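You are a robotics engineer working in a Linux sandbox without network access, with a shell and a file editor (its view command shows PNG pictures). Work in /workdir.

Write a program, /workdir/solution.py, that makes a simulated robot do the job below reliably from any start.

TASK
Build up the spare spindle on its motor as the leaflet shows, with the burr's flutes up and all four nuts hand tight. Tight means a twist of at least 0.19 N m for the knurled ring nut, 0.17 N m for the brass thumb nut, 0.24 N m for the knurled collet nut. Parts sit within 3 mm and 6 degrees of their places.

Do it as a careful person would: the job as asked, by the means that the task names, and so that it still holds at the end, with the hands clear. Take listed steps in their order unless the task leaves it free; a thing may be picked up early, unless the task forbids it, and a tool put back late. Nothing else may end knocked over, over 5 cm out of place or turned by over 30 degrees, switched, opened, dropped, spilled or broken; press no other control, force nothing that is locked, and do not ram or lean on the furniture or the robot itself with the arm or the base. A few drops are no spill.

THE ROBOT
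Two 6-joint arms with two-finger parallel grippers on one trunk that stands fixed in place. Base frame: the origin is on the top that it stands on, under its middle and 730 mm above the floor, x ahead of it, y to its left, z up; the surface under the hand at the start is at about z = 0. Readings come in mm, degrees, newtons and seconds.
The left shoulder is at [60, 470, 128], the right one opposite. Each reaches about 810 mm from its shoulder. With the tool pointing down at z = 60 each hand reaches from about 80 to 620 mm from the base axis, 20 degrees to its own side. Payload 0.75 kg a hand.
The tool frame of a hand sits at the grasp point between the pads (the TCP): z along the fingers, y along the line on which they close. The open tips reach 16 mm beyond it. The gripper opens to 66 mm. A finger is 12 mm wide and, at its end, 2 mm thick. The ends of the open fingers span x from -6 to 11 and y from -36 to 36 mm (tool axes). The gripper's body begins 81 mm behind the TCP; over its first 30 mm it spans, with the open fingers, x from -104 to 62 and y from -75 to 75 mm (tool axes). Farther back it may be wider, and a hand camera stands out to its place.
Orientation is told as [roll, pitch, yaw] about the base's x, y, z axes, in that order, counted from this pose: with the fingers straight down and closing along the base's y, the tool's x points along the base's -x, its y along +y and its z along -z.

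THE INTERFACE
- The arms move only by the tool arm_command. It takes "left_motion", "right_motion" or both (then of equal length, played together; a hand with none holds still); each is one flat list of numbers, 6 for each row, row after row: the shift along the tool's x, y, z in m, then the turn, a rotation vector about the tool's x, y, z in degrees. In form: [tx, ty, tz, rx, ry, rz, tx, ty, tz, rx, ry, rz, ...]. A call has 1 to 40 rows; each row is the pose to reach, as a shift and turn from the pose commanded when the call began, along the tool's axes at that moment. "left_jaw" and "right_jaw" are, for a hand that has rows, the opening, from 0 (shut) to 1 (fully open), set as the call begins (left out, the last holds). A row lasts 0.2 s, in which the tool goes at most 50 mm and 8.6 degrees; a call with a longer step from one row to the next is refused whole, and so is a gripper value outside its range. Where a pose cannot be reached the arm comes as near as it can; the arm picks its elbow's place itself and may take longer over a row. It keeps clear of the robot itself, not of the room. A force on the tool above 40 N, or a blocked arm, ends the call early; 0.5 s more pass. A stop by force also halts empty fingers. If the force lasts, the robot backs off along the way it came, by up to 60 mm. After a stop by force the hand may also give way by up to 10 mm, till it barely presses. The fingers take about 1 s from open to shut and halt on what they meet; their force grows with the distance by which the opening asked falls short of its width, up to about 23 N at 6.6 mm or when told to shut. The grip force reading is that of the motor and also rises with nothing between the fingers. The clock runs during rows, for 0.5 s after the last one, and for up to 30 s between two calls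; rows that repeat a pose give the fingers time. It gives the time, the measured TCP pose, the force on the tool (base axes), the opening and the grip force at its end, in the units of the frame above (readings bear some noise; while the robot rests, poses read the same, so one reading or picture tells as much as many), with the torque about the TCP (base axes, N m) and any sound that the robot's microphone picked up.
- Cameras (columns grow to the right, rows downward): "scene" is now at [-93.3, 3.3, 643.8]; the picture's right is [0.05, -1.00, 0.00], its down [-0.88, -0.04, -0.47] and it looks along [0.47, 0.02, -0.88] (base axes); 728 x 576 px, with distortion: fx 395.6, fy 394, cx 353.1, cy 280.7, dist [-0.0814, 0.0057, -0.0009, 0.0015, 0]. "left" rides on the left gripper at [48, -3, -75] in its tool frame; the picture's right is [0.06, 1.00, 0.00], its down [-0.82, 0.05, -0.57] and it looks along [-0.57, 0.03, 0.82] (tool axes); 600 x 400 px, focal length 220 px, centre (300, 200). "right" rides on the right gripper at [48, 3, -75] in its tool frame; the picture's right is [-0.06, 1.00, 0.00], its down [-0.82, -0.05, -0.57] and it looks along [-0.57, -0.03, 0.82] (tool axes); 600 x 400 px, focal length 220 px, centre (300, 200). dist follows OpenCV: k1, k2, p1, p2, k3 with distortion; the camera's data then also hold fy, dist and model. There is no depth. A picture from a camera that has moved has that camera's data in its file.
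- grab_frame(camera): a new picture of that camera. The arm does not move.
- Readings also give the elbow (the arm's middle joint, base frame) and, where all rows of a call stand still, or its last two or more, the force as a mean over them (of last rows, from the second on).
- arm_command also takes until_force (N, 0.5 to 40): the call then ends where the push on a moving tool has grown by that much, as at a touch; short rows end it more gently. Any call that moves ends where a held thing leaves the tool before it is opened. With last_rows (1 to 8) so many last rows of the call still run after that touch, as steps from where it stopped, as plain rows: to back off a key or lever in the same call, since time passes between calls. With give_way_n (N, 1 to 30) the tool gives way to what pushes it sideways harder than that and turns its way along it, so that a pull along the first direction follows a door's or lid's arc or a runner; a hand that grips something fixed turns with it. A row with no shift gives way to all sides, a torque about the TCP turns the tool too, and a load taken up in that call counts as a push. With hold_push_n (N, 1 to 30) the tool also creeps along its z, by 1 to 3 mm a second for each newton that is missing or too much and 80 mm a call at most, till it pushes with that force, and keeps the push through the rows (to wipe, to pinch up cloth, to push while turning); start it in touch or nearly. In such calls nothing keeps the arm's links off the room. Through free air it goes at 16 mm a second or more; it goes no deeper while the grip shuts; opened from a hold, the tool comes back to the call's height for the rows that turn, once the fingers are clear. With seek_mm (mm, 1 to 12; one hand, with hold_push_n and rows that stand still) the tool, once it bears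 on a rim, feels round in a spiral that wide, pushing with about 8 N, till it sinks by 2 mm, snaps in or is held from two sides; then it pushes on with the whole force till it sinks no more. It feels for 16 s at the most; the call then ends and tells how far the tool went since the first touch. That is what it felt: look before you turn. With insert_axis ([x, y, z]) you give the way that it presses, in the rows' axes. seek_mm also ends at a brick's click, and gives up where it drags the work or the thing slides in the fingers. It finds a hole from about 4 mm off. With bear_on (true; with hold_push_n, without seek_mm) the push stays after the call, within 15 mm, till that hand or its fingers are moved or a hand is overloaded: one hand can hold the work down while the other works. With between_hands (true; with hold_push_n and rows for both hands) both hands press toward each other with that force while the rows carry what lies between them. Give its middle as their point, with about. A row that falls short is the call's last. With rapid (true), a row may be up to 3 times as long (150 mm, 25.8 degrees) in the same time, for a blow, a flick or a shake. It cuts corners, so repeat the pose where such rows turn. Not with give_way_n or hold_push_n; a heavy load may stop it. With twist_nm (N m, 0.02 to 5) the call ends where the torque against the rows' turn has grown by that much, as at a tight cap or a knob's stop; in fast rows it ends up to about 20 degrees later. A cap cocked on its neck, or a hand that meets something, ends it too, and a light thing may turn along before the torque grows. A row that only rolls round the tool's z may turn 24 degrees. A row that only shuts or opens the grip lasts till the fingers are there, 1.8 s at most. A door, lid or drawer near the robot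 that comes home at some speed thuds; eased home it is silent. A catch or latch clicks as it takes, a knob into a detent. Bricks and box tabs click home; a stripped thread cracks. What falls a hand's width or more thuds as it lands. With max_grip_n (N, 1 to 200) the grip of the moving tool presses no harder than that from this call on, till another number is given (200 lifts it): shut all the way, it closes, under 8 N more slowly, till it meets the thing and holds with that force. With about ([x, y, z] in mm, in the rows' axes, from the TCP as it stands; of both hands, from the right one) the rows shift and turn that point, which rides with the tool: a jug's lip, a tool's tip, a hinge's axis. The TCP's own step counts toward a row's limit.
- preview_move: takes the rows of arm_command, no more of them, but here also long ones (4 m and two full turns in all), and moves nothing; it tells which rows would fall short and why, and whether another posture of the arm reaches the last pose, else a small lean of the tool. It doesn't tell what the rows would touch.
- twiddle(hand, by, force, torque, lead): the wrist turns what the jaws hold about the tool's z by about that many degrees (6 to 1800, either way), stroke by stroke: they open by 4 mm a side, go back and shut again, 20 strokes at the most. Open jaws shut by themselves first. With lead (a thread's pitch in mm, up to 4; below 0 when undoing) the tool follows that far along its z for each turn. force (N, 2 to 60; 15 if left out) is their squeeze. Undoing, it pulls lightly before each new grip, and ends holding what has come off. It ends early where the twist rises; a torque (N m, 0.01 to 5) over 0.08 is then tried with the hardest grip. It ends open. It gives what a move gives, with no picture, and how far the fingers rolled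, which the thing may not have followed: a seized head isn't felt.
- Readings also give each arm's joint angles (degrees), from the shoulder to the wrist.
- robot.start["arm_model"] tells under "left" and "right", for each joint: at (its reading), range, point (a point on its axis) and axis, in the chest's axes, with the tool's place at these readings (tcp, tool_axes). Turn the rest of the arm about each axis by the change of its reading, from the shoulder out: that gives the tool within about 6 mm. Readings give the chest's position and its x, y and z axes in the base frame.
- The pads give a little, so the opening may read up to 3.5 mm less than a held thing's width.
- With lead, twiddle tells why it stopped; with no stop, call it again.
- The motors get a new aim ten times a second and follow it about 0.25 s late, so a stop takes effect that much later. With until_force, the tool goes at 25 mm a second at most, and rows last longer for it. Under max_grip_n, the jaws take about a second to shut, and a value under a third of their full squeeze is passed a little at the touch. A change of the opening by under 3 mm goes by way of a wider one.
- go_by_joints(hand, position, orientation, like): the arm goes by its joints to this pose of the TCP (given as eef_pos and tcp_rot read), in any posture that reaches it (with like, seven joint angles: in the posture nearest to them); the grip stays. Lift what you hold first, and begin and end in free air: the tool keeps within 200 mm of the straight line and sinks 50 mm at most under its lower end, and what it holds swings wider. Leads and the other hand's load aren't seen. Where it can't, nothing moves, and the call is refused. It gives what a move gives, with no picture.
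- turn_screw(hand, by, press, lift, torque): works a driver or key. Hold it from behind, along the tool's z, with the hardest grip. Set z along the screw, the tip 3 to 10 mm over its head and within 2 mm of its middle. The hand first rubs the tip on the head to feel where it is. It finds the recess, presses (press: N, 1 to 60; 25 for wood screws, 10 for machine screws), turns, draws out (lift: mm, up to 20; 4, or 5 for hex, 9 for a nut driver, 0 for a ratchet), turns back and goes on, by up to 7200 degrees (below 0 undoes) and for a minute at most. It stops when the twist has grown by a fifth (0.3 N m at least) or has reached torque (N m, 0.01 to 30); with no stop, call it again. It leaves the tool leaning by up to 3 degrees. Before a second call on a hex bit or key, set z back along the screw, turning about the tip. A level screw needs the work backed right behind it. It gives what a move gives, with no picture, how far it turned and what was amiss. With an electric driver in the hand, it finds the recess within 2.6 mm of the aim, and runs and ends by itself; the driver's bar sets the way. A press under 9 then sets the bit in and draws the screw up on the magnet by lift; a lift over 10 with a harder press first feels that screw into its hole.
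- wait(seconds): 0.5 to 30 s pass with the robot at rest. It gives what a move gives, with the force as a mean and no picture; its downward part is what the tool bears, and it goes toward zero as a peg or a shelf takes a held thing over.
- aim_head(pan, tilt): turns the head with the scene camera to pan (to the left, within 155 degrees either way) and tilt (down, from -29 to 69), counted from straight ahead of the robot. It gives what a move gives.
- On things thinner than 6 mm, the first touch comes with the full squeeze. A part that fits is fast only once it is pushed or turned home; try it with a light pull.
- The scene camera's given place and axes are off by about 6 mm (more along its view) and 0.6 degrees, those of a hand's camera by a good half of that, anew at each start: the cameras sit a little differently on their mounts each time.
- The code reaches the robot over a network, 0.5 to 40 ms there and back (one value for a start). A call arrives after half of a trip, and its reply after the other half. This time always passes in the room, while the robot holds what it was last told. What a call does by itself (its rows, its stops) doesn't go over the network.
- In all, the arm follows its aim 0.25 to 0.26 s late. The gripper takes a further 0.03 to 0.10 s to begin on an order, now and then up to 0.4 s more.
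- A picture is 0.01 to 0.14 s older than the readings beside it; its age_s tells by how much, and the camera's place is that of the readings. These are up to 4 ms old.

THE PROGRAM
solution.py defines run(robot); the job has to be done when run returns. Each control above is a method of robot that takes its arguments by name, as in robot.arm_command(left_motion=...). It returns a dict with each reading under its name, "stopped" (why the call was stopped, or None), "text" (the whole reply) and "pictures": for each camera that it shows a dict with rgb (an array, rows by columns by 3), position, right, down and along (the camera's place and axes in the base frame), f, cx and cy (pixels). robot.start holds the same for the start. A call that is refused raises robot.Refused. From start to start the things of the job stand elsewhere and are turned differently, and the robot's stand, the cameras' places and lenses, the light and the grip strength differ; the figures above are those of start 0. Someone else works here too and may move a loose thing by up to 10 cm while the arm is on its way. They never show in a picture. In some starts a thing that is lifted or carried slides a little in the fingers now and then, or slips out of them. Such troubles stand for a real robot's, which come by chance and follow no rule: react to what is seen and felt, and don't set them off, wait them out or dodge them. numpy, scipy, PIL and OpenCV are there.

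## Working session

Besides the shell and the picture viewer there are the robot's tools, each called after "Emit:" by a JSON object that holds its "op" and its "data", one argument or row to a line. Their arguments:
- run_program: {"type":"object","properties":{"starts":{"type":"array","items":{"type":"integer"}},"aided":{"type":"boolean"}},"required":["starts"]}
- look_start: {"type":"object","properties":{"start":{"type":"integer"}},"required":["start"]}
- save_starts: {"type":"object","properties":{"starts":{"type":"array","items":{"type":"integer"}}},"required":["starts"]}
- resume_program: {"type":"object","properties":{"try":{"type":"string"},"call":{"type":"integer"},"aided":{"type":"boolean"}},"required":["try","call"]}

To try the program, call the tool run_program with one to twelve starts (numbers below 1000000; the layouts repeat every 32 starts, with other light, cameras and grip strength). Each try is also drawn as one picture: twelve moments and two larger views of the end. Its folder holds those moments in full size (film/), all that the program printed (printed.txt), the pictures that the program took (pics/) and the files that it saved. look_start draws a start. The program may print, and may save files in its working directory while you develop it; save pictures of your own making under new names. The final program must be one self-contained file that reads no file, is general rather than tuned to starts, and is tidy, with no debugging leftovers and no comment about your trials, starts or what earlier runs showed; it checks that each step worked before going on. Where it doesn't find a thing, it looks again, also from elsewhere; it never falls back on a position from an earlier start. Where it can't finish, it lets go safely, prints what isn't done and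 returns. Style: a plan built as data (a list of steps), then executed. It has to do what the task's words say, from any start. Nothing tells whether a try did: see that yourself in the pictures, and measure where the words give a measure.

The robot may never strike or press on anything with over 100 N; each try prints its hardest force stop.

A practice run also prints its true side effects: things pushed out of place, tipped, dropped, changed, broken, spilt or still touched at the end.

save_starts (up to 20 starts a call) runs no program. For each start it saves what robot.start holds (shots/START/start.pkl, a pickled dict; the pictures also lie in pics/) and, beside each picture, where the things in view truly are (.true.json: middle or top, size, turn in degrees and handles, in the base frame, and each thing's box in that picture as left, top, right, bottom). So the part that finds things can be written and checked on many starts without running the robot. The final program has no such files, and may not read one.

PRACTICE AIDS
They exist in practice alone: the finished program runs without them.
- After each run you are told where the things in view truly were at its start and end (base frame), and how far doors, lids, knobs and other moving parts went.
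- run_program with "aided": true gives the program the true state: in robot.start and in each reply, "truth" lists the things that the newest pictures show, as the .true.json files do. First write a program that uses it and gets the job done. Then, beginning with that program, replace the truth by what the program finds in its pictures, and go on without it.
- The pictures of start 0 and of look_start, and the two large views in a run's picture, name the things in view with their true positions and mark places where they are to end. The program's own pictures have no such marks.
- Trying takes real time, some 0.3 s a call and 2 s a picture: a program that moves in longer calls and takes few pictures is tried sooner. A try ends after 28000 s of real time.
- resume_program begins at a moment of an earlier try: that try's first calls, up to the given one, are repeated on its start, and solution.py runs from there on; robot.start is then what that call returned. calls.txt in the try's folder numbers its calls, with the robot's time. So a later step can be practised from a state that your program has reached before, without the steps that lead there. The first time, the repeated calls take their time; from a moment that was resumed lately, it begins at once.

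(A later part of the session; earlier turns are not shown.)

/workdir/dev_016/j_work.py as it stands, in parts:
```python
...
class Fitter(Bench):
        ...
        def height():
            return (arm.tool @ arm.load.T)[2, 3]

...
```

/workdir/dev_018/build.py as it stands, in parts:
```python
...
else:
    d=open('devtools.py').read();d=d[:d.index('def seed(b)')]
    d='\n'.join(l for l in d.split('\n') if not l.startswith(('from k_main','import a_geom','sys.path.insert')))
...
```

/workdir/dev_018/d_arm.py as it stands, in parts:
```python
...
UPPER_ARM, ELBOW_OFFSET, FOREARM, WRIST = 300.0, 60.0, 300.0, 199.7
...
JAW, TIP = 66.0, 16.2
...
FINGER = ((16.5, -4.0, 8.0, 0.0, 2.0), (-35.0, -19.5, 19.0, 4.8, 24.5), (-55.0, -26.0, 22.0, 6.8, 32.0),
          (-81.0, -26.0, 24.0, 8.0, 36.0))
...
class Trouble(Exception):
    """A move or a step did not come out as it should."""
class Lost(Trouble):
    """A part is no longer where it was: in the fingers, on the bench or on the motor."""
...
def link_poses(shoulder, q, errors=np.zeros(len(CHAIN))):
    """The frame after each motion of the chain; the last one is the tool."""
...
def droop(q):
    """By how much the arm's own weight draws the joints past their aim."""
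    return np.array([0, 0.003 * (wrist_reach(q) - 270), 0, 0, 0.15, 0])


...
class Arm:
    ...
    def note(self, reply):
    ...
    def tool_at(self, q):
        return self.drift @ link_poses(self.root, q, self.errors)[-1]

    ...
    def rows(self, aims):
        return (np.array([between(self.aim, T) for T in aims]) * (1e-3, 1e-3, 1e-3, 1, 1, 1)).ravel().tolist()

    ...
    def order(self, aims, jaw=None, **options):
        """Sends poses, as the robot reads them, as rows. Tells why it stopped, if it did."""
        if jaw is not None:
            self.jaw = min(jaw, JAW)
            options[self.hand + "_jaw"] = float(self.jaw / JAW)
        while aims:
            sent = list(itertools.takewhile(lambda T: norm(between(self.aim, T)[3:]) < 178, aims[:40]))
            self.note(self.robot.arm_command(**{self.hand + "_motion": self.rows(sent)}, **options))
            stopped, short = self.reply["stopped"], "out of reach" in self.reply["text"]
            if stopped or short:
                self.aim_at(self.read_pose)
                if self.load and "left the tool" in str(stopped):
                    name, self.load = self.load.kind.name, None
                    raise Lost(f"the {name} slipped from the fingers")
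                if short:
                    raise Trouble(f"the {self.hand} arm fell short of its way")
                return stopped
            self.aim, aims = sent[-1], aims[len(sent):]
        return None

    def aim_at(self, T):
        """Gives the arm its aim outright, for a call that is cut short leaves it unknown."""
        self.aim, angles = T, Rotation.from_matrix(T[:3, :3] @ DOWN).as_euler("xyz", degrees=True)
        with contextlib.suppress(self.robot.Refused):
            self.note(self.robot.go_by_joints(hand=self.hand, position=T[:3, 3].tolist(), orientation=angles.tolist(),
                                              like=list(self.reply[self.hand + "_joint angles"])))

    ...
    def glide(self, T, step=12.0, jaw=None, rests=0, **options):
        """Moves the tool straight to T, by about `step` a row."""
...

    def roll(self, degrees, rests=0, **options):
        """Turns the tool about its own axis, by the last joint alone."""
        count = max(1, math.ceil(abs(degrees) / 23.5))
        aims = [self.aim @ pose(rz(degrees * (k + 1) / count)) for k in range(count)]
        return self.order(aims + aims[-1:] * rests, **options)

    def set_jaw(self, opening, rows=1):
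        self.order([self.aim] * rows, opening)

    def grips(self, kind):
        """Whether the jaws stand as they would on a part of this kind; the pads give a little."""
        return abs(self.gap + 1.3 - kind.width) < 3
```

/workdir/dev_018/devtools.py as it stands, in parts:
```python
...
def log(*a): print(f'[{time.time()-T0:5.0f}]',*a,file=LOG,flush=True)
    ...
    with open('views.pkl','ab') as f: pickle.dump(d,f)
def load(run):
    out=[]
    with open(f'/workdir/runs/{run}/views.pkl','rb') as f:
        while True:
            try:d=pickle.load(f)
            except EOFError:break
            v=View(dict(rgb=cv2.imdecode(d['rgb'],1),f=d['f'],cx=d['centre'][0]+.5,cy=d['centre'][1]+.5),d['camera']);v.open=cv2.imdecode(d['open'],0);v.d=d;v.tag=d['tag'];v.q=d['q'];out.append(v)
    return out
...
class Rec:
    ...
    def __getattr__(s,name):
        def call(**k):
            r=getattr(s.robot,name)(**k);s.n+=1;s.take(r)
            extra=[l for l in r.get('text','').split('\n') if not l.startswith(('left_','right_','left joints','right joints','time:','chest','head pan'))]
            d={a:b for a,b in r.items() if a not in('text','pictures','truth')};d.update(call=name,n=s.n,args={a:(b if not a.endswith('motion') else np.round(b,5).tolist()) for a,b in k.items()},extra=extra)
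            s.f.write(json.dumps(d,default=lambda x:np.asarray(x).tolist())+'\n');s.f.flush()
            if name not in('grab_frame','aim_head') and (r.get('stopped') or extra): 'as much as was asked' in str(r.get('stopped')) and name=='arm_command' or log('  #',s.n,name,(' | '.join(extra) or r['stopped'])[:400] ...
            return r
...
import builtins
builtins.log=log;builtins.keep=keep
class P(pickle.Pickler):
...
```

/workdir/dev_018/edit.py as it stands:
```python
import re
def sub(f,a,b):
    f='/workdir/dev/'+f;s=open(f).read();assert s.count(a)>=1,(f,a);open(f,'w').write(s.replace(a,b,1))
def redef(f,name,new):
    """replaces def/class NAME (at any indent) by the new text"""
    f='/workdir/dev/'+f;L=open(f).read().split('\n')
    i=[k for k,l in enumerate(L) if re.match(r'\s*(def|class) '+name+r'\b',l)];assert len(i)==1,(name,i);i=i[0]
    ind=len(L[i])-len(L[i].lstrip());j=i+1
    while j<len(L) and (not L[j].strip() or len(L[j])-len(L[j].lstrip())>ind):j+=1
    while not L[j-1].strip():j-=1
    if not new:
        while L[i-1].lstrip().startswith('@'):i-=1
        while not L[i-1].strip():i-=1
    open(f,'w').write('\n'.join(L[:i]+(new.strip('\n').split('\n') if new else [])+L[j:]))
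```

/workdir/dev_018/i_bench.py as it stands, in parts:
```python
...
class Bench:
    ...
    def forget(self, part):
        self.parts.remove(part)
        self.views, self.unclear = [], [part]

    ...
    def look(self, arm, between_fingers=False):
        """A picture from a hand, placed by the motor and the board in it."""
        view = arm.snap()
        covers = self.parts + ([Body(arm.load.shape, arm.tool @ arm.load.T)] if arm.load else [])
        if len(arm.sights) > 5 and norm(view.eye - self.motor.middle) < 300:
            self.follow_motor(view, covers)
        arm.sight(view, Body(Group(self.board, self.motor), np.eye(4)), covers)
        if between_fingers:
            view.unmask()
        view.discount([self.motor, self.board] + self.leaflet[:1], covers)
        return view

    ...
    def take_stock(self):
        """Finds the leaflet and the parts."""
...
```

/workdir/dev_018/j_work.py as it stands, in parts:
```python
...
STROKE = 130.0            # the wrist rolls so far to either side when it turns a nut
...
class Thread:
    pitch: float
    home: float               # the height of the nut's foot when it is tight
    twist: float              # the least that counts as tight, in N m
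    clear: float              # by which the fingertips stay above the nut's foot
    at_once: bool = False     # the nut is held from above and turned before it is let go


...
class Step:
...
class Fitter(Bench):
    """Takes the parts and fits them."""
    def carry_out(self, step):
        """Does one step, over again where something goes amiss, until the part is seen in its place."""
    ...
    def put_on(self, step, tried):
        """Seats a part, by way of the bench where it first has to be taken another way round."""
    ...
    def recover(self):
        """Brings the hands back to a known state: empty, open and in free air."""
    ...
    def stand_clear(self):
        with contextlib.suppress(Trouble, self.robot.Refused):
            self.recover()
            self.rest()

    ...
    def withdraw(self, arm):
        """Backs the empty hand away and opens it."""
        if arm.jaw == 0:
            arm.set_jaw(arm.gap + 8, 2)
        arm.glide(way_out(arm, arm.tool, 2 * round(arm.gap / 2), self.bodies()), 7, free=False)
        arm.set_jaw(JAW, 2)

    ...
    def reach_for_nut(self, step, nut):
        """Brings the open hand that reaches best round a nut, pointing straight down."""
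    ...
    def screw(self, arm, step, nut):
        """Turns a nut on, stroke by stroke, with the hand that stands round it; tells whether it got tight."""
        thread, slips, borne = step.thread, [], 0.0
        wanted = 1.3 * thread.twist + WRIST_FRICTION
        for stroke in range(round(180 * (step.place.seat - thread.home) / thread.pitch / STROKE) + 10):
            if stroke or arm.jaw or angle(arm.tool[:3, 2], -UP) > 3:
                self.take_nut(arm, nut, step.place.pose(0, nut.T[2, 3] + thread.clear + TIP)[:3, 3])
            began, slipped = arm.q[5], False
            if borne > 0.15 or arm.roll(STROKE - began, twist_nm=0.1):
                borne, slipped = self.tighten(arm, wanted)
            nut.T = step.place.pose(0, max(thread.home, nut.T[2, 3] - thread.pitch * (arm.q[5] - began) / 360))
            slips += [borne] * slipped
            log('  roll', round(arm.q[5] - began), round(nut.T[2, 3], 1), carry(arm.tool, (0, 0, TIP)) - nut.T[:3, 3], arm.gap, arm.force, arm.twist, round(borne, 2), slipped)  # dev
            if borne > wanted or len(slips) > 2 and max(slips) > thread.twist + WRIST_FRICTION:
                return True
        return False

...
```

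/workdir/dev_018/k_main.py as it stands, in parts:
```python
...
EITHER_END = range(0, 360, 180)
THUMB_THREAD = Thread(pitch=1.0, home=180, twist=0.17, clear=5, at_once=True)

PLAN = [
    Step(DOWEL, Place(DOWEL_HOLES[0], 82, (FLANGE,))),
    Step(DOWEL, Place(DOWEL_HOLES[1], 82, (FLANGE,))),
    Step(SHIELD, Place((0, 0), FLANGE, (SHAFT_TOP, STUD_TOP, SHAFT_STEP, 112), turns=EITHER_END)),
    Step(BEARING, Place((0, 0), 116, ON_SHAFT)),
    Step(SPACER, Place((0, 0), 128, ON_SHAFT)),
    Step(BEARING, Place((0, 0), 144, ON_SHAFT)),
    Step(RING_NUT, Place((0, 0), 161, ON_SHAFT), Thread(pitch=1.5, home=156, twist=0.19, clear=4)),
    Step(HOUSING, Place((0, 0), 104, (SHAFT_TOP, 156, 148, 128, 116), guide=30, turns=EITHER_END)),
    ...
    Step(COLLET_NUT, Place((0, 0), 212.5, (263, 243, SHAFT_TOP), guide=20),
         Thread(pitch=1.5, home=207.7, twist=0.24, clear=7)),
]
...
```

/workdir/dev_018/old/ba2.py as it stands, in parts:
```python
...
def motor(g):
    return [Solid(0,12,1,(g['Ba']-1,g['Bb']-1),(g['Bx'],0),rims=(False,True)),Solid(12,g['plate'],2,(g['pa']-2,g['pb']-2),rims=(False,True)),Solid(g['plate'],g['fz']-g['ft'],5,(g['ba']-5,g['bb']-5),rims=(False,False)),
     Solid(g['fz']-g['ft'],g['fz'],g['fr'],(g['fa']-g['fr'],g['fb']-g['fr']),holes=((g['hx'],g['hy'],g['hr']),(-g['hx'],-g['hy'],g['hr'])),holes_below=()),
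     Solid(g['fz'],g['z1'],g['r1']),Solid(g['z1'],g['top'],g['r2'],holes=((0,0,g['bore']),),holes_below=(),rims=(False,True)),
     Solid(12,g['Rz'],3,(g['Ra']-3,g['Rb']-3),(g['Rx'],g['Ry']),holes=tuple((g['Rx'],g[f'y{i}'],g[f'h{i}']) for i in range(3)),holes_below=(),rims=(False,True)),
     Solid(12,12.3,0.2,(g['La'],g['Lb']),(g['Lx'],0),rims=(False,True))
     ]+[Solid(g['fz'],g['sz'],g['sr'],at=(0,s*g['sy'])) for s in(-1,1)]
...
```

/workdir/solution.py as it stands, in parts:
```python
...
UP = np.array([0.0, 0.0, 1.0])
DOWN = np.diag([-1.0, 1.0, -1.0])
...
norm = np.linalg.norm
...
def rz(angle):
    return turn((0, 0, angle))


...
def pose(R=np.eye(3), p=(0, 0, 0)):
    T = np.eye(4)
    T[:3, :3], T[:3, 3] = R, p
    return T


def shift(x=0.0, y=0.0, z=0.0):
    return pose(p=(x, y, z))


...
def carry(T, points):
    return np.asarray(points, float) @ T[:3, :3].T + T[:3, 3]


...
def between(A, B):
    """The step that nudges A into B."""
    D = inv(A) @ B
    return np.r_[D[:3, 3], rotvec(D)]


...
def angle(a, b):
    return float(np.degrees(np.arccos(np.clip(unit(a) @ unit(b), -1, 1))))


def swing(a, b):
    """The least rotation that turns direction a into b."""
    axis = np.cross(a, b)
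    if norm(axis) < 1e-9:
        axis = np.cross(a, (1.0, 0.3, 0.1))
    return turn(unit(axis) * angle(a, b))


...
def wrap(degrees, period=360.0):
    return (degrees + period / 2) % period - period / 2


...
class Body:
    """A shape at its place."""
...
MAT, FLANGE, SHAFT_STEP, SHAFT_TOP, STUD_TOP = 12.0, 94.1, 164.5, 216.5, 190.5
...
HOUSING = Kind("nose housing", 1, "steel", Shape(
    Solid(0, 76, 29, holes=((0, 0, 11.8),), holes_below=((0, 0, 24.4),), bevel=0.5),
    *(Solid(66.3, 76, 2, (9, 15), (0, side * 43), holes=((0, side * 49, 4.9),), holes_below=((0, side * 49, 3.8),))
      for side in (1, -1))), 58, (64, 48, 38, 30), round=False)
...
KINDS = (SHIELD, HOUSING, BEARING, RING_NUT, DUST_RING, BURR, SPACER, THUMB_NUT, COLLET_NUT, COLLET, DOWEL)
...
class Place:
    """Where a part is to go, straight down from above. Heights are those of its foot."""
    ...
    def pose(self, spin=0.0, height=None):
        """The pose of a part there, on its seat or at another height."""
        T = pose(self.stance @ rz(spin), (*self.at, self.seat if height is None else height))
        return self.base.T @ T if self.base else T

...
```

```bash
cd /workdir/dev; python - <<'E'
from edit import *
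sub('d_arm.py','''            if stopped or short:
                self.aim_at(self.read_pose)
''','''            if stopped or short:
                self.hold_still()
''')
sub('d_arm.py','''                if short:
                    raise Trouble(f"the {self.hand} arm fell short of its way")
                return stopped
            self.aim, aims = sent[-1], aims[len(sent):]
''','''                if short and norm(between(self.aim, aims[-1])) > 15:
                    raise Trouble(f"the {self.hand} arm fell short of its way")
                return stopped
            self.aim, aims = sent[-1], aims[len(sent):]
''')
redef('d_arm.py','aim_at','''
    def hold_still(self):
        """Aims the arm outright at where it stands, for a call that is cut short leaves its aim unknown."""
        self.aim = link_poses(self.shoulder, self.q - droop(self.q) + self.sag / 2)[-1]
        angles = Rotation.from_matrix(self.aim[:3, :3] @ DOWN).as_euler("xyz", degrees=True)
        try:
            self.note(self.robot.go_by_joints(hand=self.hand, position=self.aim[:3, 3].tolist(), orientation=angles.tolist(),
                                              like=list(self.reply[self.hand + "_joint angles"])))
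        except self.robot.Refused:
            self.aim = self.read_pose
''')
redef('d_arm.py','steered','''
    def steered(self, point, xy, rise=0.0):
        """The tool's pose if the wrist, which has least friction, bends to bring a point of the tool over xy.

        The elbow makes the rise; the shoulder, which sticks most, stays as it is.
        """
        bend = math.degrees(rise / FOREARM) / max(0.5, math.sin(math.radians(self.q[1] + self.q[2])))
        T = self.tool_at(self.q - (0, 0, bend, 0, 0, 0))
        wrist = carry(T, (0, 0, -WRIST))
        lever = carry(T, point) - wrist
        return pose(p=wrist) @ pose(swing(lever, np.r_[xy - wrist[:2], lever[2]])) @ pose(p=-wrist) @ T
''')
sub('d_arm.py','''    def roll(self, degrees, rests=0, **options):
        """Turns the tool about its own axis, by the last joint alone."""
        count = max(1, math.ceil(abs(degrees) / 23.5))
''','''    def hover(self, at, slack):
        """Sets the tool upright with its fingertips at a point, give or take so much in height."""
        tips = np.array([0, 0, TIP])
        for attempt in range(8):
            T = self.tool
            miss = at - carry(T, tips)
            if angle(T[:3, 2], -UP) > 2.2 + 0.2 * attempt:
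                self.glide(pose(swing(T[:3, 2], -UP) @ T[:3, :3], at) @ shift(z=-TIP))
            elif abs(miss[2]) > slack or norm(miss[:2]) > 0.6 + 0.1 * attempt:
                self.glide(self.steered(tips, at[:2], miss[2] * (abs(miss[2]) > slack / 2)))
            else:
                break
        log('    hover', attempt, miss, round(angle(T[:3, 2], -UP), 1))  # dev

    def roll(self, degrees, pace=23.5, rests=0, **options):
        """Turns the tool about its own axis, by the last joint alone and so many degrees a row."""
        count = max(1, math.ceil(abs(degrees) / pace))
''')
redef('j_work.py','take_nut','''
    def take_nut(self, arm, nut, thread, roll):
        """Opens the jaws, rolls the wrist to an angle, sets the tool on the nut's axis and grips again."""
        arm.set_jaw(nut.kind.width + 7)
        if abs(roll - arm.q[5]) > 1:
            arm.roll(roll - arm.q[5])
        arm.hover(nut.T[:3, 3] + thread.clear * UP, thread.slack)
        arm.set_jaw(0)
        if not arm.grips(nut.kind):
            self.forget(nut)
            raise Lost(f"the {nut.kind.name} is not between the fingers")
''')
sub('j_work.py','''    at_once: bool''','''    slack: float              # by which that may be missed
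    at_once: bool''')
sub('k_main.py','clear=5, at_once','clear=6.5, slack=2.8, at_once')
sub('k_main.py','clear=4)','clear=4.5, slack=2.2)')
sub('k_main.py','clear=7)','clear=7, slack=3.5)')
sub('i_bench.py','''        covers = self.parts + ([Body(arm.load.shape, arm.tool @ arm.load.T)] if arm.load else [])
''','''        covers = self.parts + ([Body(arm.load.shape, arm.tool @ arm.load.T)] if arm.load else [])
        keep_look(self, arm, view, covers)  # dev
''')
sub('devtools.py','''def load(run):''','''def keep_look(b,arm,view,covers):
    K={id(k.shape):k.name for k in KINDS};M=[t for t in getattr(b.robot,'last',[]) if t['name']=='spindle motor']
    d=dict(rgb=cv2.imencode('.png',view.rgb)[1],open=cv2.imencode('.png',view.open)[1],f=view.f,centre=view.centre,camera=view.camera,q=view.q,tag='look',hand=arm.hand,root=arm.root,lens=arm.lens,n=b.robot.n,
           covers=[(K[id(c.shape)],c.T.copy(),getattr(c,'fitted',None)) for c in covers],motor=b.motor.T.copy(),truth=M and (np.array(M[0]['centre'])-b.m,M[0]['yaw'],M[0]['tilt']),load=arm.load and arm.load.kind.name)
    with open('looks.pkl','ab') as f: pickle.dump(d,f)
def load(run,name='views'):''')
sub('devtools.py',"{run}/views.pkl","{run}/{name}.pkl")
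sub('devtools.py',"builtins.log=log;","builtins.keep_look=keep_look;builtins.log=log;")
sub('devtools.py',"""            extra=[l for l in r.get('text','').split('\\n') if not l.startswith(('left_','right_','left joints','right joints','time:','chest','head pan'))]""",
"""            extra=[l for l in r.get('text','').split('\\n') if not l.startswith(('left_','right_','left joints','right joints','time:','chest','head pan')) and 'stops so far' not in l]
            if name=='preview_move': return r""")
E
cat > /tmp/probe19.py <<'E'

import os
START=int(os.getcwd().split('start')[-1]);BALANCED=START not in (3,18)
def yaw_of(b,arm,nut):
    old=[t['yaw'] for t in b.robot.last if t['name']==nut.kind.name and norm((t['centre']-b.m-nut.middle)[:2])<15]
    b.robot.grab_frame(camera=arm.hand)
    L=[t for t in b.robot.last if t['name']==nut.kind.name and norm((t['centre']-b.m-nut.middle)[:2])<15]
    H=[t['tilt'] for t in b.robot.last if t['name']=='nose housing']
    return (L[0]['yaw'],L[0]['centre'][2],old,H) if L else (0,None,old,H)
def wring(b,arm,nut,thread,twist,by=32,pace=4):
    roll=arm.q[5] if -135<arm.q[5]+by<135 else (-STROKE if by>0 else STROKE)
    b.take_nut(arm,nut,thread,roll)
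    q0,p0,t0=arm.q[5],carry(arm.tool,(0,0,TIP)),arm.twist
    o=dict(twist_nm=twist);o[arm.hand+'_motion']=arm.rows([arm.aim@pose(rz(by*(k+1)/(abs(by)//pace))) for k in range(abs(by)//pace)])
    last=arm.aim@pose(rz(by))
    arm.note(b.robot.arm_command(**o));stopped=arm.reply['stopped'];t1,q1=arm.twist,arm.q[5]
    if stopped or 'out of reach' in arm.reply['text']: arm.hold_still()
    else: arm.aim=last
    y=yaw_of(b,arm,nut);turned=-wrap(y[0]-b.yaw) if y[1] else None;b.yaw=y[0]
    log(f'  W {twist} {"STOP" if stopped else "ran "} tool {q1-q0:.0f} nut {turned} read {t0} {t1} walk {norm((carry(arm.tool,(0,0,TIP))-p0)[:2]):.1f} gap {arm.gap} z {y[1]} old {y[2]} now {y[0]} H {y[3]}')
    return stopped
def run_down(b,arm,nut,thread,first):
    total=0
    for stroke in range(12):
        if stroke or not first: b.take_nut(arm,nut,thread,-STROKE)
        q0=arm.q[5];stopped=arm.roll(STROKE-q0,twist_nm=0.1);total+=arm.q[5]-q0
        nut.T=shift(z=max(thread.home,nut.T[2,3]-thread.pitch*(arm.q[5]-q0)/360)-nut.T[2,3])@nut.T
        log('  roll',round(arm.q[5]-q0),round(total),round(nut.T[2,3],1),carry(arm.tool,(0,0,TIP))-nut.T[:3,3],arm.gap,arm.force,arm.twist)
        if stopped and (nut.T[2,3]<183.5): break
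    b.yaw=yaw_of(b,arm,nut)[0]
def ladder(b,arm,nut,thread,tries=4):
    for tw in (0.12,0.15,0.18,0.21,0.24,0.27):
        for k in range(tries if tw<0.2 else 2):
            if wring(b,arm,nut,thread,tw): break
        else:
            if tw>0.2: break
def undo(b,arm,nut,thread):
    for tw in (0.1,0.14,0.18,0.22):
        if not wring(b,arm,nut,thread,tw,-24): break
def leave(b,arm,nut):
    arm.set_jaw(nut.kind.width+7);arm.roll(-arm.q[5]);b.withdraw(arm);b.look(arm)
def _run(robot):
    b=Fitter(robot);b.take_stock()
    log('FORCE',START,BALANCED)
    b.carry_out(PLAN[2]);b.carry_out(Step(HOUSING,Place((0,0),104,(SHAFT_TOP,116),guide=30,turns=EITHER_END)))
    th=THUMB_THREAD;nuts=[]
    for k in (8,9):
        step=replace(PLAN[k],place=replace(PLAN[k].place,base=b.motor));log('== nut',k)
        for _ in range(4):
            try: nut=b.put_on(step,[]);break
            except Trouble as t: log('TROUBLE',t);b.recover()
        arm=next((a for a in b.arms.values() if a.load),None)
        if arm: arm.load=None;b.parts.append(nut)
        else: arm=b.reach_for_nut(step,nut)
        nut.T=step.place.pose(0,nut.T[2,3]);nut.fitted=True;nuts.append((step,nut))
        run_down(b,arm,nut,th,arm.jaw==0);log('FINGER',arm.reply[arm.hand+'_finger_force'])
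        ladder(b,arm,nut,th,4 if k==8 else 7);undo(b,arm,nut,th)
        if k==8 and BALANCED:
            b.take_nut(arm,nut,th,STROKE);arm.roll(-140);y=yaw_of(b,arm,nut);log('  backed off',-wrap(y[0]-b.yaw),y)
        else: ladder(b,arm,nut,th)
        leave(b,arm,nut)
    step,nut=nuts[0];log('== again A')
    arm=b.reach_for_nut(step,nut);b.yaw=yaw_of(b,arm,nut)[0]
    ladder(b,arm,nut,th,6);undo(b,arm,nut,th);ladder(b,arm,nut,th);leave(b,arm,nut)
    step,nut=nuts[1];log('== again B')
    arm=b.reach_for_nut(step,nut);b.yaw=yaw_of(b,arm,nut)[0]
    undo(b,arm,nut,th);ladder(b,arm,nut,th);leave(b,arm,nut)
    b.stand_clear()
E
cd /workdir; python dev/build.py dev /tmp/probe19.py; python -m py_compile solution.py; grep -n "aim_at\|\.roll(" solution.py | cut -c1-140
```

```text
2127:        arm.roll(-arm.q[5])
2156:            if borne > 0.15 or arm.roll(STROKE - began, twist_nm=0.1):
2169:            arm.roll(roll - arm.q[5])
2184:            arm.roll(np.clip(60 * (wanted - felt[-1]), 4, 10), rests=3)
2346:        q0=arm.q[5];stopped=arm.roll(STROKE-q0,twist_nm=0.1);total+=arm.q[5]-q0
2361:    arm.set_jaw(nut.kind.width+7);arm.roll(-arm.q[5]);b.withdraw(arm);b.look(arm)
2379:            b.take_nut(arm,nut,th,STROKE);arm.roll(-140);y=yaw_of(b,arm,nut);log('  backed off',-wrap(y[0]-b.yaw),y)
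```

Emit:
{"op": "run_program", "data": {
  "starts": [27,3,10,19,18,64],
  "aided": true
}}

```text
start 27: the program ran to its end; ended at 891 s after 679 calls; force stops 0; side effects: none; picture: runs/019_start27/film.png
truly, at the start (base frame, mm): steel dowel middle [161.0, -106.0, 27.0], turned 17.0 degrees; steel dowel middle [258.0, -306.0, 27.0], turned -14.0 degrees; end shield middle [254.0, 341.0, 23.0], turned -33.0 degrees; ball bearing middle [384.0, 74.0, 6.0], turned -116.0 degrees; ball bearing middle [465.0, 233.0, 6.0], turned 87.0 degrees; brass spacer middle [37.0, 323.0, 8.0], turned 130.0 degrees; nose housing middle [100.0, 221.0, 50.0], turned -48.0 degrees; dust ring middle [332.0, -284.0, 17.0], turned 87.0 degrees; spring collet middle [134.0, -229.0, 26.0], turned 154.0 degrees; gold trimming burr middle [285.0, -260.0, 43.0], turned -90.0 degrees; knurled ring nut middle [331.0, -144.0, 18.0], turned 171.0 degrees; brass thumb nut middle [211.0, -131.0, 20.0], turned 106.0 degrees; brass thumb nut middle [230.0, -73.0, 20.0], turned -98.0 degrees; knurled collet nut middle [243.0, -264.0, 24.0], turned 37.0 degrees; spindle motor middle [190.0, 30.0, 114.0], turned -90.0 degrees; spindle kit board middle [205.0, 30.0, 12.0], turned -90.0 degrees
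truly, at the end (base frame, mm): steel dowel middle [161.0, -106.0, 27.0], turned 17.0 degrees; steel dowel middle [258.0, -306.0, 27.0], turned -14.0 degrees; end shield middle [190.0, 29.0, 105.0], turned -91.0 degrees; ball bearing middle [384.0, 74.0, 6.0], turned -116.0 degrees; ball bearing middle [465.0, 233.0, 6.0], turned 87.0 degrees; brass spacer middle [37.0, 323.0, 8.0], turned 130.0 degrees; nose housing middle [191.0, 29.0, 142.0], turned -90.0 degrees; dust ring middle [332.0, -284.0, 17.0], turned 87.0 degrees; spring collet middle [134.0, -229.0, 26.0], turned 154.0 degrees; gold trimming burr middle [285.0, -260.0, 43.0], turned -90.0 degrees; knurled ring nut middle [331.0, -144.0, 18.0], turned 171.0 degrees; brass thumb nut middle [190.0, -20.0, 188.0], turned 63.0 degrees; brass thumb nut middle [191.0, 78.0, 188.0], turned -139.0 degrees; knurled collet nut middle [243.0, -264.0, 24.0], turned 37.0 degrees; spindle leaflet middle [478.0, -250.0, 133.0], turned -88.0 degrees; yellow tray middle [370.0, -755.0, 27.0], turned -90.0 degrees

start 3: the program ran to its end; ended at 818 s after 636 calls; force stops 0; side effects: none; picture: runs/019_start3/film.png
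truly, at the start (base frame, mm): steel dowel middle [158.0, -249.0, 4.0], turned -90.0 degrees; steel dowel middle [200.0, -21.0, 27.0], turned 38.0 degrees; end shield middle [139.0, 294.0, 19.0], turned -40.0 degrees; ball bearing middle [343.0, 364.0, 18.0], turned -34.0 degrees; ball bearing middle [553.0, 45.0, 6.0], turned -132.0 degrees; brass spacer middle [453.0, 230.0, 8.0], turned 177.0 degrees; nose housing middle [335.0, 240.0, 50.0], turned 13.0 degrees; dust ring middle [273.0, -385.0, 5.0], turned -74.0 degrees; spring collet middle [421.0, 50.0, 26.0], turned 104.0 degrees; gold trimming burr middle [385.0, -260.0, 43.0], turned -90.0 degrees; knurled ring nut middle [474.0, 53.0, 6.0], turned 53.0 degrees; brass thumb nut middle [130.0, -119.0, 8.0], turned -61.0 degrees; brass thumb nut middle [375.0, -68.0, 20.0], turned 128.0 degrees; knurled collet nut middle [140.0, -212.0, 12.0], turned -102.0 degrees; spindle motor middle [290.0, 30.0, 114.0], turned -90.0 degrees; spindle kit board middle [305.0, 30.0, 12.0], turned -90.0 degrees
truly, at the end (base frame, mm): steel dowel middle [158.0, -249.0, 4.0], turned -90.0 degrees; steel dowel middle [200.0, -21.0, 27.0], turned 38.0 degrees; end shield middle [291.0, 29.0, 105.0], turned 90.0 degrees; ball bearing middle [343.0, 364.0, 18.0], turned -34.0 degrees; ball bearing middle [553.0, 45.0, 6.0], turned -132.0 degrees; brass spacer middle [453.0, 230.0, 8.0], turned 177.0 degrees; nose housing middle [291.0, 29.0, 142.0], turned -91.0 degrees; dust ring middle [273.0, -385.0, 5.0], turned -74.0 degrees; spring collet middle [421.0, 50.0, 26.0], turned 104.0 degrees; gold trimming burr middle [385.0, -260.0, 43.0], turned -90.0 degrees; knurled ring nut middle [474.0, 53.0, 6.0], turned 53.0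 degrees; brass thumb nut middle [290.0, -20.0, 188.0], turned -77.0 degrees; brass thumb nut middle [291.0, 78.0, 188.0], turned 78.0 degrees; knurled collet nut middle [140.0, -212.0, 12.0], turned -102.0 degrees; spindle leaflet middle [584.0, -228.0, 133.0], turned -90.0 degrees

start 10: the program ran to its end; ended at 714 s after 517 calls; force stops 0; side effects: none; picture: runs/019_start10/film.png
truly, at the start (base frame, mm): steel dowel middle [265.0, -171.0, 27.0], turned -109.0 degrees; steel dowel middle [212.0, -181.0, 27.0], turned -54.0 degrees; end shield middle [146.0, 168.0, 19.0], turned -4.0 degrees; ball bearing middle [396.0, 274.0, 18.0], turned 76.0 degrees; ball bearing middle [529.0, 199.0, 6.0], turned 50.0 degrees; brass spacer middle [350.0, 134.0, 20.0], turned -178.0 degrees; nose housing middle [255.0, 410.0, 38.0], turned -90.0 degrees; dust ring middle [32.0, -116.0, 5.0], turned 28.0 degrees; spring collet middle [440.0, -317.0, 14.0], turned -143.0 degrees; gold trimming burr middle [385.0, -260.0, 43.0], turned -90.0 degrees; knurled ring nut middle [283.0, 229.0, 18.0], turned 16.0 degrees; brass thumb nut middle [319.0, -96.0, 20.0], turned -127.0 degrees; brass thumb nut middle [317.0, -338.0, 8.0], turned 98.0 degrees; knurled collet nut middle [479.0, 0.0, 12.0], turned -171.0 degrees; spindle motor middle [290.0, 30.0, 114.0], turned -90.0 degrees; spindle kit board middle [305.0, 30.0, 12.0], turned -90.0 degrees
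truly, at the end (base frame, mm): steel dowel middle [265.0, -171.0, 27.0], turned -109.0 degrees; steel dowel middle [212.0, -181.0, 27.0], turned -54.0 degrees; end shield middle [289.0, 30.0, 105.0], turned 90.0 degrees; ball bearing middle [396.0, 274.0, 18.0], turned 76.0 degrees; ball bearing middle [529.0, 199.0, 6.0], turned 50.0 degrees; brass spacer middle [350.0, 134.0, 20.0], turned -178.0 degrees; nose housing middle [289.0, 30.0, 142.0], turned -90.0 degrees; dust ring middle [32.0, -116.0, 5.0], turned 28.0 degrees; spring collet middle [440.0, -317.0, 14.0], turned -143.0 degrees; gold trimming burr middle [385.0, -260.0, 43.0], turned -90.0 degrees; knurled ring nut middle [283.0, 229.0, 18.0], turned 16.0 degrees; brass thumb nut middle [290.0, 79.0, 188.0], turned 20.0 degrees; brass thumb nut middle [290.0, -19.0, 188.0], turned 66.0 degrees; knurled collet nut middle [479.0, 0.0, 12.0], turned -171.0 degrees; spindle motor middle [290.0, 30.0, 114.0], turned -90.0 degrees; spindle kit board middle [305.0, 30.0, 12.0], turned -90.0 degrees

    ~~~~~^^^^^^^^^^^
  File "solution.py", line 2361, in leave
    arm.set_jaw(nut.kind.width+7);arm.roll(-arm.q[5]);b.withdraw(arm);b.look(arm)
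                                                      ~~~~~~~~~~^^^^^
  File "solution.py", line 2112, in withdraw
    arm.glide(way_out(arm, arm.tool, 2 * round(arm.gap / 2), self.bodies()), 7, free=False)
    ~~~~~~~~~^^^^^^^^^^^^^^^^^^^^^^^^^^^^^^^^^^^^^^^^^^^^^^^^^^^^^^^^^^^^^^^^^^^^^^^^^^^^^^
  File "solution.py", line 833, in glide
    raise Trouble(f"the {self.hand} arm cannot reach there")
<run_path>.Trouble: the right arm cannot reach there

start 19: the program ran to its end; ended at 890 s after 682 calls; force stops 0; side effects: none; picture: runs/019_start19/film.png
truly, at the start (base frame, mm): steel dowel middle [253.0, -197.0, 27.0], turned -141.0 degrees; steel dowel middle [218.0, -67.0, 27.0], turned -136.0 degrees; end shield middle [483.0, 137.0, 18.0], turned -170.0 degrees; ball bearing middle [372.0, 252.0, 18.0], turned -115.0 degrees; ball bearing middle [483.0, 329.0, 6.0], turned -139.0 degrees; brass spacer middle [131.0, 145.0, 8.0], turned 1.0 degrees; nose housing middle [136.0, 325.0, 38.0], turned 22.0 degrees; dust ring middle [491.0, -10.0, 5.0], turned 131.0 degrees; spring collet middle [379.0, 4.0, 26.0], turned 8.0 degrees; gold trimming burr middle [385.0, -260.0, 43.0], turned -90.0 degrees; knurled ring nut middle [303.0, -333.0, 6.0], turned 133.0 degrees; brass thumb nut middle [399.0, -295.0, 20.0], turned 179.0 degrees; brass thumb nut middle [191.0, -190.0, 20.0], turned -113.0 degrees; knurled collet nut middle [428.0, -340.0, 12.0], turned -73.0 degrees; spindle motor middle [290.0, 30.0, 114.0], turned -90.0 degrees; spindle kit board middle [305.0, 30.0, 12.0], turned -90.0 degrees
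truly, at the end (base frame, mm): steel dowel middle [253.0, -197.0, 27.0], turned -141.0 degrees; steel dowel middle [218.0, -67.0, 27.0], turned -136.0 degrees; end shield middle [290.0, 29.0, 105.0], turned 90.0 degrees; ball bearing middle [372.0, 252.0, 18.0], turned -115.0 degrees; ball bearing middle [483.0, 329.0, 6.0], turned -139.0 degrees; brass spacer middle [131.0, 145.0, 8.0], turned 1.0 degrees; nose housing middle [290.0, 29.0, 142.0], turned 90.0 degrees; dust ring middle [491.0, -10.0, 5.0], turned 131.0 degrees; spring collet middle [379.0, 4.0, 26.0], turned 8.0 degrees; gold trimming burr middle [385.0, -260.0, 43.0], turned -90.0 degrees; knurled ring nut middle [303.0, -333.0, 6.0], turned 133.0 degrees; brass thumb nut middle [291.0, 78.0, 188.0], turned -155.0 degrees; brass thumb nut middle [290.0, -20.0, 188.0], turned -156.0 degrees; knurled collet nut middle [428.0, -340.0, 12.0], turned -73.0 degrees; spindle leaflet middle [575.0, -301.0, 133.0], turned -92.0 degrees

start 18: the program ran to its end; ended at 831 s after 672 calls; force stops 0; side effects: none; picture: runs/019_start18/film.png
truly, at the start (base frame, mm): steel dowel middle [144.0, 124.0, 27.0], turned -45.0 degrees; steel dowel middle [152.0, -144.0, 27.0], turned -169.0 degrees; end shield middle [390.0, 53.0, 22.0], turned -132.0 degrees; ball bearing middle [35.0, 234.0, 6.0], turned 144.0 degrees; ball bearing middle [471.0, 213.0, 6.0], turned 93.0 degrees; brass spacer middle [410.0, 255.0, 8.0], turned -4.0 degrees; nose housing middle [264.0, 349.0, 50.0], turned 83.0 degrees; dust ring middle [300.0, -375.0, 5.0], turned -123.0 degrees; spring collet middle [397.0, -308.0, 14.0], turned 92.0 degrees; gold trimming burr middle [335.0, -260.0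, 43.0], turned -90.0 degrees; knurled ring nut middle [320.0, 202.0, 18.0], turned 74.0 degrees; brass thumb nut middle [85.0, 144.0, 8.0], turned -79.0 degrees; brass thumb nut middle [367.0, -134.0, 20.0], turned -172.0 degrees; knurled collet nut middle [285.0, -209.0, 24.0], turned -77.0 degrees; spindle leaflet middle [524.0, -270.0, 133.0], turned -90.0 degrees; spindle motor middle [240.0, 30.0, 114.0], turned -90.0 degrees
truly, at the end (base frame, mm): steel dowel middle [144.0, 124.0, 27.0], turned -45.0 degrees; steel dowel middle [152.0, -144.0, 27.0], turned -169.0 degrees; end shield middle [240.0, 31.0, 105.0], turned -90.0 degrees; ball bearing middle [35.0, 234.0, 6.0], turned 144.0 degrees; ball bearing middle [471.0, 213.0, 6.0], turned 93.0 degrees; brass spacer middle [410.0, 255.0, 8.0], turned -4.0 degrees; nose housing middle [239.0, 30.0, 142.0], turned 89.0 degrees; dust ring middle [300.0, -375.0, 5.0], turned -123.0 degrees; spring collet middle [397.0, -308.0, 14.0], turned 92.0 degrees; gold trimming burr middle [335.0, -260.0, 43.0], turned -90.0 degrees; knurled ring nut middle [320.0, 202.0, 18.0], turned 74.0 degrees; brass thumb nut middle [240.0, 80.0, 187.0], turned 158.0 degrees; brass thumb nut middle [240.0, -18.0, 188.0], turned 164.0 degrees; knurled collet nut middle [285.0, -209.0, 24.0], turned -77.0 degrees; spindle leaflet middle [524.0, -270.0, 133.0], turned -90.0 degrees

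start 64: the program ran to its end; ended at 737 s after 639 calls; force stops 0; side effects: none; picture: runs/019_start64/film.png
truly, at the start (base frame, mm): steel dowel middle [431.0, 133.0, 15.0], turned -173.0 degrees; steel dowel middle [237.0, -265.0, 27.0], turned 54.0 degrees; end shield middle [315.0, 195.0, 23.0], turned -90.0 degrees; ball bearing middle [369.0, 316.0, 18.0], turned 41.0 degrees; ball bearing middle [275.0, 453.0, 6.0], turned -129.0 degrees; brass spacer middle [421.0, 240.0, 8.0], turned 28.0 degrees; nose housing middle [188.0, 225.0, 50.0], turned 150.0 degrees; dust ring middle [342.0, 41.0, 17.0], turned 95.0 degrees; spring collet middle [280.0, -180.0, 26.0], turned -89.0 degrees; gold trimming burr middle [335.0, -260.0, 43.0], turned -90.0 degrees; knurled ring nut middle [182.0, -289.0, 18.0], turned 91.0 degrees; brass thumb nut middle [255.0, -350.0, 8.0], turned 137.0 degrees; brass thumb nut middle [179.0, -66.0, 20.0], turned -8.0 degrees; knurled collet nut middle [370.0, -34.0, 24.0], turned -29.0 degrees; spindle motor middle [240.0, 30.0, 114.0], turned -90.0 degrees; spindle kit board middle [255.0, 30.0, 12.0], turned -90.0 degrees
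truly, at the end (base frame, mm): steel dowel middle [431.0, 133.0, 15.0], turned -173.0 degrees; steel dowel middle [237.0, -265.0, 27.0], turned 54.0 degrees; end shield middle [240.0, 30.0, 105.0], turned -90.0 degrees; ball bearing middle [369.0, 316.0, 18.0], turned 41.0 degrees; ball bearing middle [275.0, 453.0, 6.0], turned -129.0 degrees; brass spacer middle [421.0, 240.0, 8.0], turned 28.0 degrees; nose housing middle [239.0, 30.0, 142.0], turned 90.0 degrees; dust ring middle [342.0, 41.0, 17.0], turned 95.0 degrees; spring collet middle [280.0, -180.0, 26.0], turned -90.0 degrees; gold trimming burr middle [335.0, -260.0, 43.0], turned -90.0 degrees; knurled ring nut middle [182.0, -289.0, 18.0], turned 91.0 degrees; brass thumb nut middle [240.0, -19.0, 188.0], turned 88.0 degrees; brass thumb nut middle [240.0, 79.0, 188.0], turned 74.0 degrees; knurled collet nut middle [370.0, -34.0, 24.0], turned -29.0 degrees; spindle leaflet middle [526.0, -280.0, 133.0], turned -91.0 degrees; yellow tray middle [420.0, -755.0, 27.0], turned -90.0 degrees
```

```bash
cd /workdir; /tmp/L 019 27 "== nut" | grep -v "hover\|down\|fits\|inspect\|stopped in\|held\| at \|shut\|close\|grip " | sed 's/ old .* H / H /; s/ gap / g/' | cut -c1-100 | head -90
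```

```text
== nut 8
 roll 130 130 186.0 [-1.01 0.54 5.37] 21.0 [0.1, 1.7, 2.0] 0.02
 roll 260 389 185.3 [0.07 0.47 6. ] 20.5 [-0.2, 0.6, -0.4] 0.03
 roll 260 649 184.5 [0.98 0.02 7.72] 21.1 [1.0, -1.9, 0.2] 0.04
 roll 259 908 183.8 [-0.16 0.46 5.46] 20.6 [1.5, -2.0, 0.6] 0.01
 roll 259 1167 183.1 [0.38 0.11 5.96] 20.9 [0.9, -3.4, -0.7] 0.01
 roll 259 1427 182.4 [0.41 0.1 6.97] 21.0 [1.1, -3.1, 0.0] 0.03
 roll 259 1686 181.7 [0.64 0. 7.88] 20.4 [0.1, -1.2, -0.5] 0.03
 roll 260 1945 180.9 [0.6 0.07 8.81] 21.1 [-0.1, 0.6, 0.1] 0.0
 roll 259 2204 180.2 [0.32 0.27 9.82] 20.9 [1.0, -2.8, 0.6] 0.06
 roll 74 2278 180.0 [-0.66 0.61 6.72] 21.0 [0.0, -0.2, 2.4] 0.02
FINGER 20.4
 W 0.12 STOP tool 19 nut 7.0 read -0.04 -0.02 walk 0.0 g20.9 z 187.0 H [1]
 W 0.15 STOP tool 8 nut 7.0 read 0.01 -0.05 walk 0.0 g20.6 z 187.0 H [1]
 W 0.18 STOP tool 7 nut 5.0 read 0.02 -0.09 walk 0.2 g20.2 z 187.0 H [1]
 W 0.21 ran tool 31 nut 4.0 read -0.04 0.15 walk 0.4 g20.6 z 187.0 H [1]
 W 0.21 ran tool 31 nut 2.0 read -0.02 0.16 walk 0.5 g20.9 z 187.0 H [1]
 W 0.1 STOP tool -2 nut -3.0 read 0.03 0.18 walk 0.1 g20.5 z 187.0 H [1]
 W 0.14 ran tool -24 nut -23.0 read 0.03 -0.01 walk 0.1 g20.7 z 187.0 H [1]
 backed off -141.0 (-79.0, 188.0, [-80.0], [0])
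== nut 9
 roll 135 135 186.0 [-0.78 0.86 3.97] 21.1 [2.3, 10.7, -1.1] 0.05
 roll 259 394 185.2 [-0.17 -0.15 8.26] 20.5 [-0.4, -2.9, -0.4] 0.0
 roll 259 653 184.5 [-0.07 0.04 8.17] 21.0 [0.6, 2.2, 2.0] 0.0
 roll 259 912 183.8 [ 0.05 -0.18 6.99] 20.3 [1.2, 5.2, 2.9] 0.01
 roll 259 1171 183.1 [-0.87 0.36 7.02] 20.9 [1.2, 4.1, 0.6] 0.04
 roll 259 1430 182.4 [-0.05 -0.38 7.03] 20.9 [1.5, 7.2, 4.8] 0.0
 roll 258 1689 181.7 [-0.13 -0.25 7.04] 20.5 [0.4, 2.8, -0.2] 0.01
 roll 259 1948 180.9 [-0.25 -0.02 7.26] 21.0 [0.9, 2.1, 0.8] -0.02
 roll 255 2204 180.2 [-0.37 0.22 6.87] 20.7 [1.2, 2.5, 7.4] 0.04
FINGER 21.2
 W 0.12 STOP tool 14 nut -0.0 read 0.01 -0.09 walk 0.2 g20.8 z 188.0 H [0]
 W 0.15 STOP tool 7 nut 6.0 read 0.02 -0.11 walk 0.4 g20.4 z 188.0 H [0]
 W 0.18 STOP tool 4 nut 3.0 read 0.05 -0.15 walk 0.2 g20.7 z 188.0 H [0]
 W 0.21 STOP tool 6 nut 2.0 read 0.0 -0.05 walk 0.7 g20.7 z 188.0 H [0]
 W 0.24 ran tool 30 nut 2.0 read 0.0 0.23 walk 1.3 g20.6 z 188.0 H [0]
 W 0.24 ran tool 30 nut 4.0 read 0.06 0.3 walk 5.2 g20.2 z 188.0 H [0]
 W 0.1 STOP tool -1 nut -2.0 read 0.03 0.19 walk 0.2 g20.6 z 188.0 H [0]
 W 0.14 STOP tool -2 nut -1.0 read -0.01 0.15 walk 0.3 g20.8 z 188.0 H [0]
 W 0.18 STOP tool -4 nut -4.0 read -0.06 0.17 walk 0.6 g20.5 z 188.0 H [0]
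 W 0.22 ran tool -23 nut -22.0 read 0.01 -0.07 walk 0.2 g20.7 z 188.0 H [0]
 W 0.12 STOP tool 12 nut 10.0 read -0.05 -0.14 walk 0.0 g20.9 z 188.0 H [0]
 W 0.15 STOP tool 6 nut 5.0 read -0.03 -0.16 walk 0.1 g20.6 z 188.0 H [0]
 W 0.18 STOP tool 9 nut 6.0 read 0.01 -0.07 walk 0.4 g21.0 z 188.0 H [0]
 W 0.21 STOP tool 5 nut 3.0 read 0.02 -0.09 walk 0.1 g20.7 z 188.0 H [0]
 W 0.24 ran tool 30 nut 2.0 read 0.0 0.26 walk 0.6 g20.9 z 188.0 H [0]
 W 0.24 STOP tool 4 nut 3.0 read 0.03 -0.02 walk 0.2 g20.6 z 188.0 H [0]
 W 0.27 ran tool 30 nut 2.0 read 0.02 0.25 walk 1.0 g21.0 z 188.0 H [0]
 W 0.27 ran tool 31 nut 3.0 read 0.01 0.17 walk 4.9 g20.2 z 188.0 H [0]
== again A
 W 0.12 STOP tool 2 nut 5.0 read 0.02 -0.04 walk 0.0 g20.8 z 188.0 H [0]
 W 0.15 STOP tool 21 nut 23.0 read 0.03 -0.1 walk 0.4 g20.4 z 188.0 H [0]
 W 0.18 STOP tool 4 nut 6.0 read -0.06 -0.07 walk 0.1 g20.5 z 188.0 H [0]
 W 0.21 ran tool 31 nut 20.0 read 0.01 0.19 walk 0.7 g21.0 z 188.0 H [0]
 W 0.21 STOP tool 22 nut 1.0 read -0.02 -0.08 walk 1.2 g20.6 z 188.0 H [0]
 W 0.24 ran tool 30 nut 1.0 read 0.04 0.25 walk 1.8 g20.8 z 188.0 H [0]
 W 0.24 STOP tool 6 nut 1.0 read -0.01 -0.07 walk 1.1 g20.4 z 188.0 H [0]
 W 0.27 ran tool 32 nut 2.0 read 0.04 0.03 walk 5.4 g19.4 z 188.0 H [0]
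 W 0.27 ran tool 31 nut -0.0 read 0.04 0.11 walk 5.7 g18.9 z 188.0 H [0]
 W 0.1 STOP tool -7 nut -0.0 read -0.01 0.16 walk 1.1 g20.4 z 188.0 H [0]
 W 0.14 STOP tool -2 nut -0.0 read -0.02 0.14 walk 0.3 g20.5 z 188.0 H [0]
 W 0.18 STOP tool -3 nut -2.0 read 0.02 0.12 walk 0.1 g20.6 z 188.0 H [0]
 W 0.22 ran tool -23 nut -22.0 read -0.02 -0.14 walk 0.3 g20.4 z 188.0 H [0]
 W 0.12 STOP tool 5 nut 1.0 read -0.04 -0.12 walk 0.3 g20.7 z 188.0 H [0]
 W 0.15 STOP tool 4 nut 3.0 read 0.01 -0.1 walk 0.4 g20.1 z 188.0 H [0]
 W 0.18 STOP tool 6 nut 4.0 read 0.0 -0.06 walk 0.4 g20.7 z 188.0 H [0]
 W 0.21 ran tool 31 nut 7.0 read 0.04 0.2 walk 4.4 g20.3 z 188.0 H [0]
 W 0.21 STOP tool 9 nut 2.0 read 0.0 -0.07 walk 0.8 g20.4 z 188.0 H [0]
 W 0.24 ran tool 31 nut 2.0 read 0.06 0.17 walk 1.6 g20.8 z 188.0 H [0]
 W 0.24 STOP tool 30 nut 4.0 read -0.02 -0.03 walk 4.6 g20.3 z 188.0 H [0]
 W 0.27 STOP tool 10 nut 2.0 read -0.03 -0.05 walk 1.2 g20.3 z 188.0 H [0]
== again B
 W 0.1 STOP tool -2 nut -0.0 read -0.01 0.19 walk 0.1 g20.5 z 188.0 H [0]
 W 0.14 STOP tool -2 nut -0.0 read 0.01 0.16 walk 0.4 g20.5 z 188.0 H [0]
 W 0.18 STOP tool -2 nut -1.0 read 0.0 0.11 walk 0.1 g20.6 z 188.0 H [0]
 W 0.22 ran tool -23 nut -0.0 read -0.04 -0.11 walk 1.7 g20.6 z 188.0 H [0]
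 W 0.12 STOP tool 1 nut -0.0 read 0.05 -0.07 walk 0.2 g20.8 z 188.0 H [0]
 W 0.15 STOP tool 1 nut -0.0 read 0.02 -0.02 walk 0.2 g20.5 z 188.0 H [0]
 W 0.18 STOP tool 2 nut -0.0 read 0.03 -0.1 walk 0.5 g20.6 z 188.0 H [0]
 W 0.21 STOP tool 28 nut -0.0 read 0.02 -0.06 walk 0.6 g20.7 z 188.0 H [0]
 W 0.24 STOP tool 29 nut -0.0 read -0.01 -0.03 walk 1.4 g20.6 z 188.0 H [0]
 W 0.27 ran tool 30 nut 1.0 read -0.01 0.21 walk 0.5 g20.8 z 188.0 H [0]
 W 0.27 ran tool 31 nut -0.0 read 0.0 0.22 walk 0.4 g20.8 z 188.0 H [0]
END cpu 131 (891.0, 679)
```

```bash
cd /workdir; cat > /tmp/W.sh <<'E'
for s in $2; do echo "--- $s"; /tmp/L $1 $s "== nut" | awk '/==/{printf "\n%s%s: ",$2,$3} /FINGER/{printf "[%s deg, %sN] ",tot,$2} / roll /{tot=$3} /TROUBLE/{printf "T "} /backed/{printf "BACK "} / W /{printf "%s%s%s%s ",substr($2,3),($3=="STOP")?"S":"r",int($7),($12>3)?"w":""} END{print ""}'; done
E
bash /tmp/W.sh 019 "3 18 10 19 64"; for s in 27 3 18 10 19 64; do grep -h hover runs/019_start$s/log.txt | awk '{n++; a+=$4; if($4>=7)f++} END{print n, a/n, f+0}'; done
```

```text
--- 3

nut8: [2201 deg, 21.6N] 12S-1 15S6 18S4 21S3 24r2 24r4 1S-3 14r-22 12S18 15S5 18S4 21S2 24r2 24r5w 
nut9: [2027 deg, 21.1N] 12r29 12r21 12S7 15S18 18S25 21r19 21r1w 1S1 14S-1 18r-20 12S0 15S2 18S4 21r6 21r8w 
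againA: 12S0 15S0 18S0 21r0 21r0 1S0 14S0 18S0 22r-1 12S0 15S0 18S0 21r0 21r0 
againB: 1S-1 14S-1 18r-19 12S2 15S2 18S9 21r18 21r3 
--- 18

nut8: [2313 deg, 32.8N] 12S8 15S6 18S5 21S4 24S2 27r4w 27r2w 1S-1 14S-3 18S-1 22r-23 12S9 15S5 18S4 21S7 24S3 27S1w 
nut9: [1414 deg, 33.0N] 12S9 15S24 18r30 18S26 21r29 21r32 1r-22 12S29 15r31 15r31 15r31 15r14 18r29 18S8 21r30 21S24 24r30 24r30 
againA: 12S0 15S0 18S0 21S0 24r0 24S0 27r1 27r0 1S-1 14S0 18S0 22S0 12S0 15S0 18S0 21S0 24r0 24S0 27S0w 
againB: 1S-1 14r-21 12S1 15S3 18S6 21r28 21S22 24S20 27r18 27r1w 
--- 10

nut8: [2199 deg, 33.3N] 12S5 15S3 18S4 21S4 24S5 27S3 1S0 14S-1 18S-3 22r-22 BACK 
nut9: [2214 deg, 32.8N] 12S1 15S1 18S1 21S1 24S0 27S0 1S1 14S0 18S-1 22S-1 12S0 15S-1 18S0 21S1 24S2 27S1 
--- 19

nut8: T [2233 deg, 23.0N] 12S23 15S7 18S6 21S6 24r5w 24S2 27r1 27r2 1S0 14S-2 18S-3 22r-22 BACK 
nut9: [2206 deg, 23.1N] 12S12 15S5 18S4 21r2 21r1 1S0 14S-1 18r-22 12S10 15S5 18S4 21r3 21S1 24r0 24r1 
againA: 12r28 12S12 15S20 18S12 21r5 21S2 24r2w 24S0w 27r1w 27S2w 1S0 14S0 18S-4 22r-22 12S1 15S4 18S10 21S2 24r3 24r0 
againB: 1S0 14S0 18S0 22r0 12S0 15S0 18S0 21S0 24r0 24r0 
--- 64

nut8: [2183 deg, 32.8N] 12S1 15S2 18S2 21S2 24S2 27S2 1S0 14S-1 18S-3 22r-23 BACK 
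nut9: [2210 deg, 32.3N] 12S2 15S2 18S2 21S3 24S2 27r7w 27S4 1S2 14S0 18S0 22S0 12S1 15S1 18S1 21S0 24S0 27r4 27S4 
againA: 12S2 15S4 18S2 21S4 24r28 24S5 27S4 1S0 14S-1 18S-2 22S-2 12S1 15S1 18S1 21S1 24S3 27S3 
againB: 1S-2 14S0 18S-2 22S-2 12S0 15S1 18S1 21S0 24S0 27S0 
75 1.09333 1
67 1.41791 0
78 1.39744 1
44 1.56818 1
76 1.36842 0
73 1.30137 0
```

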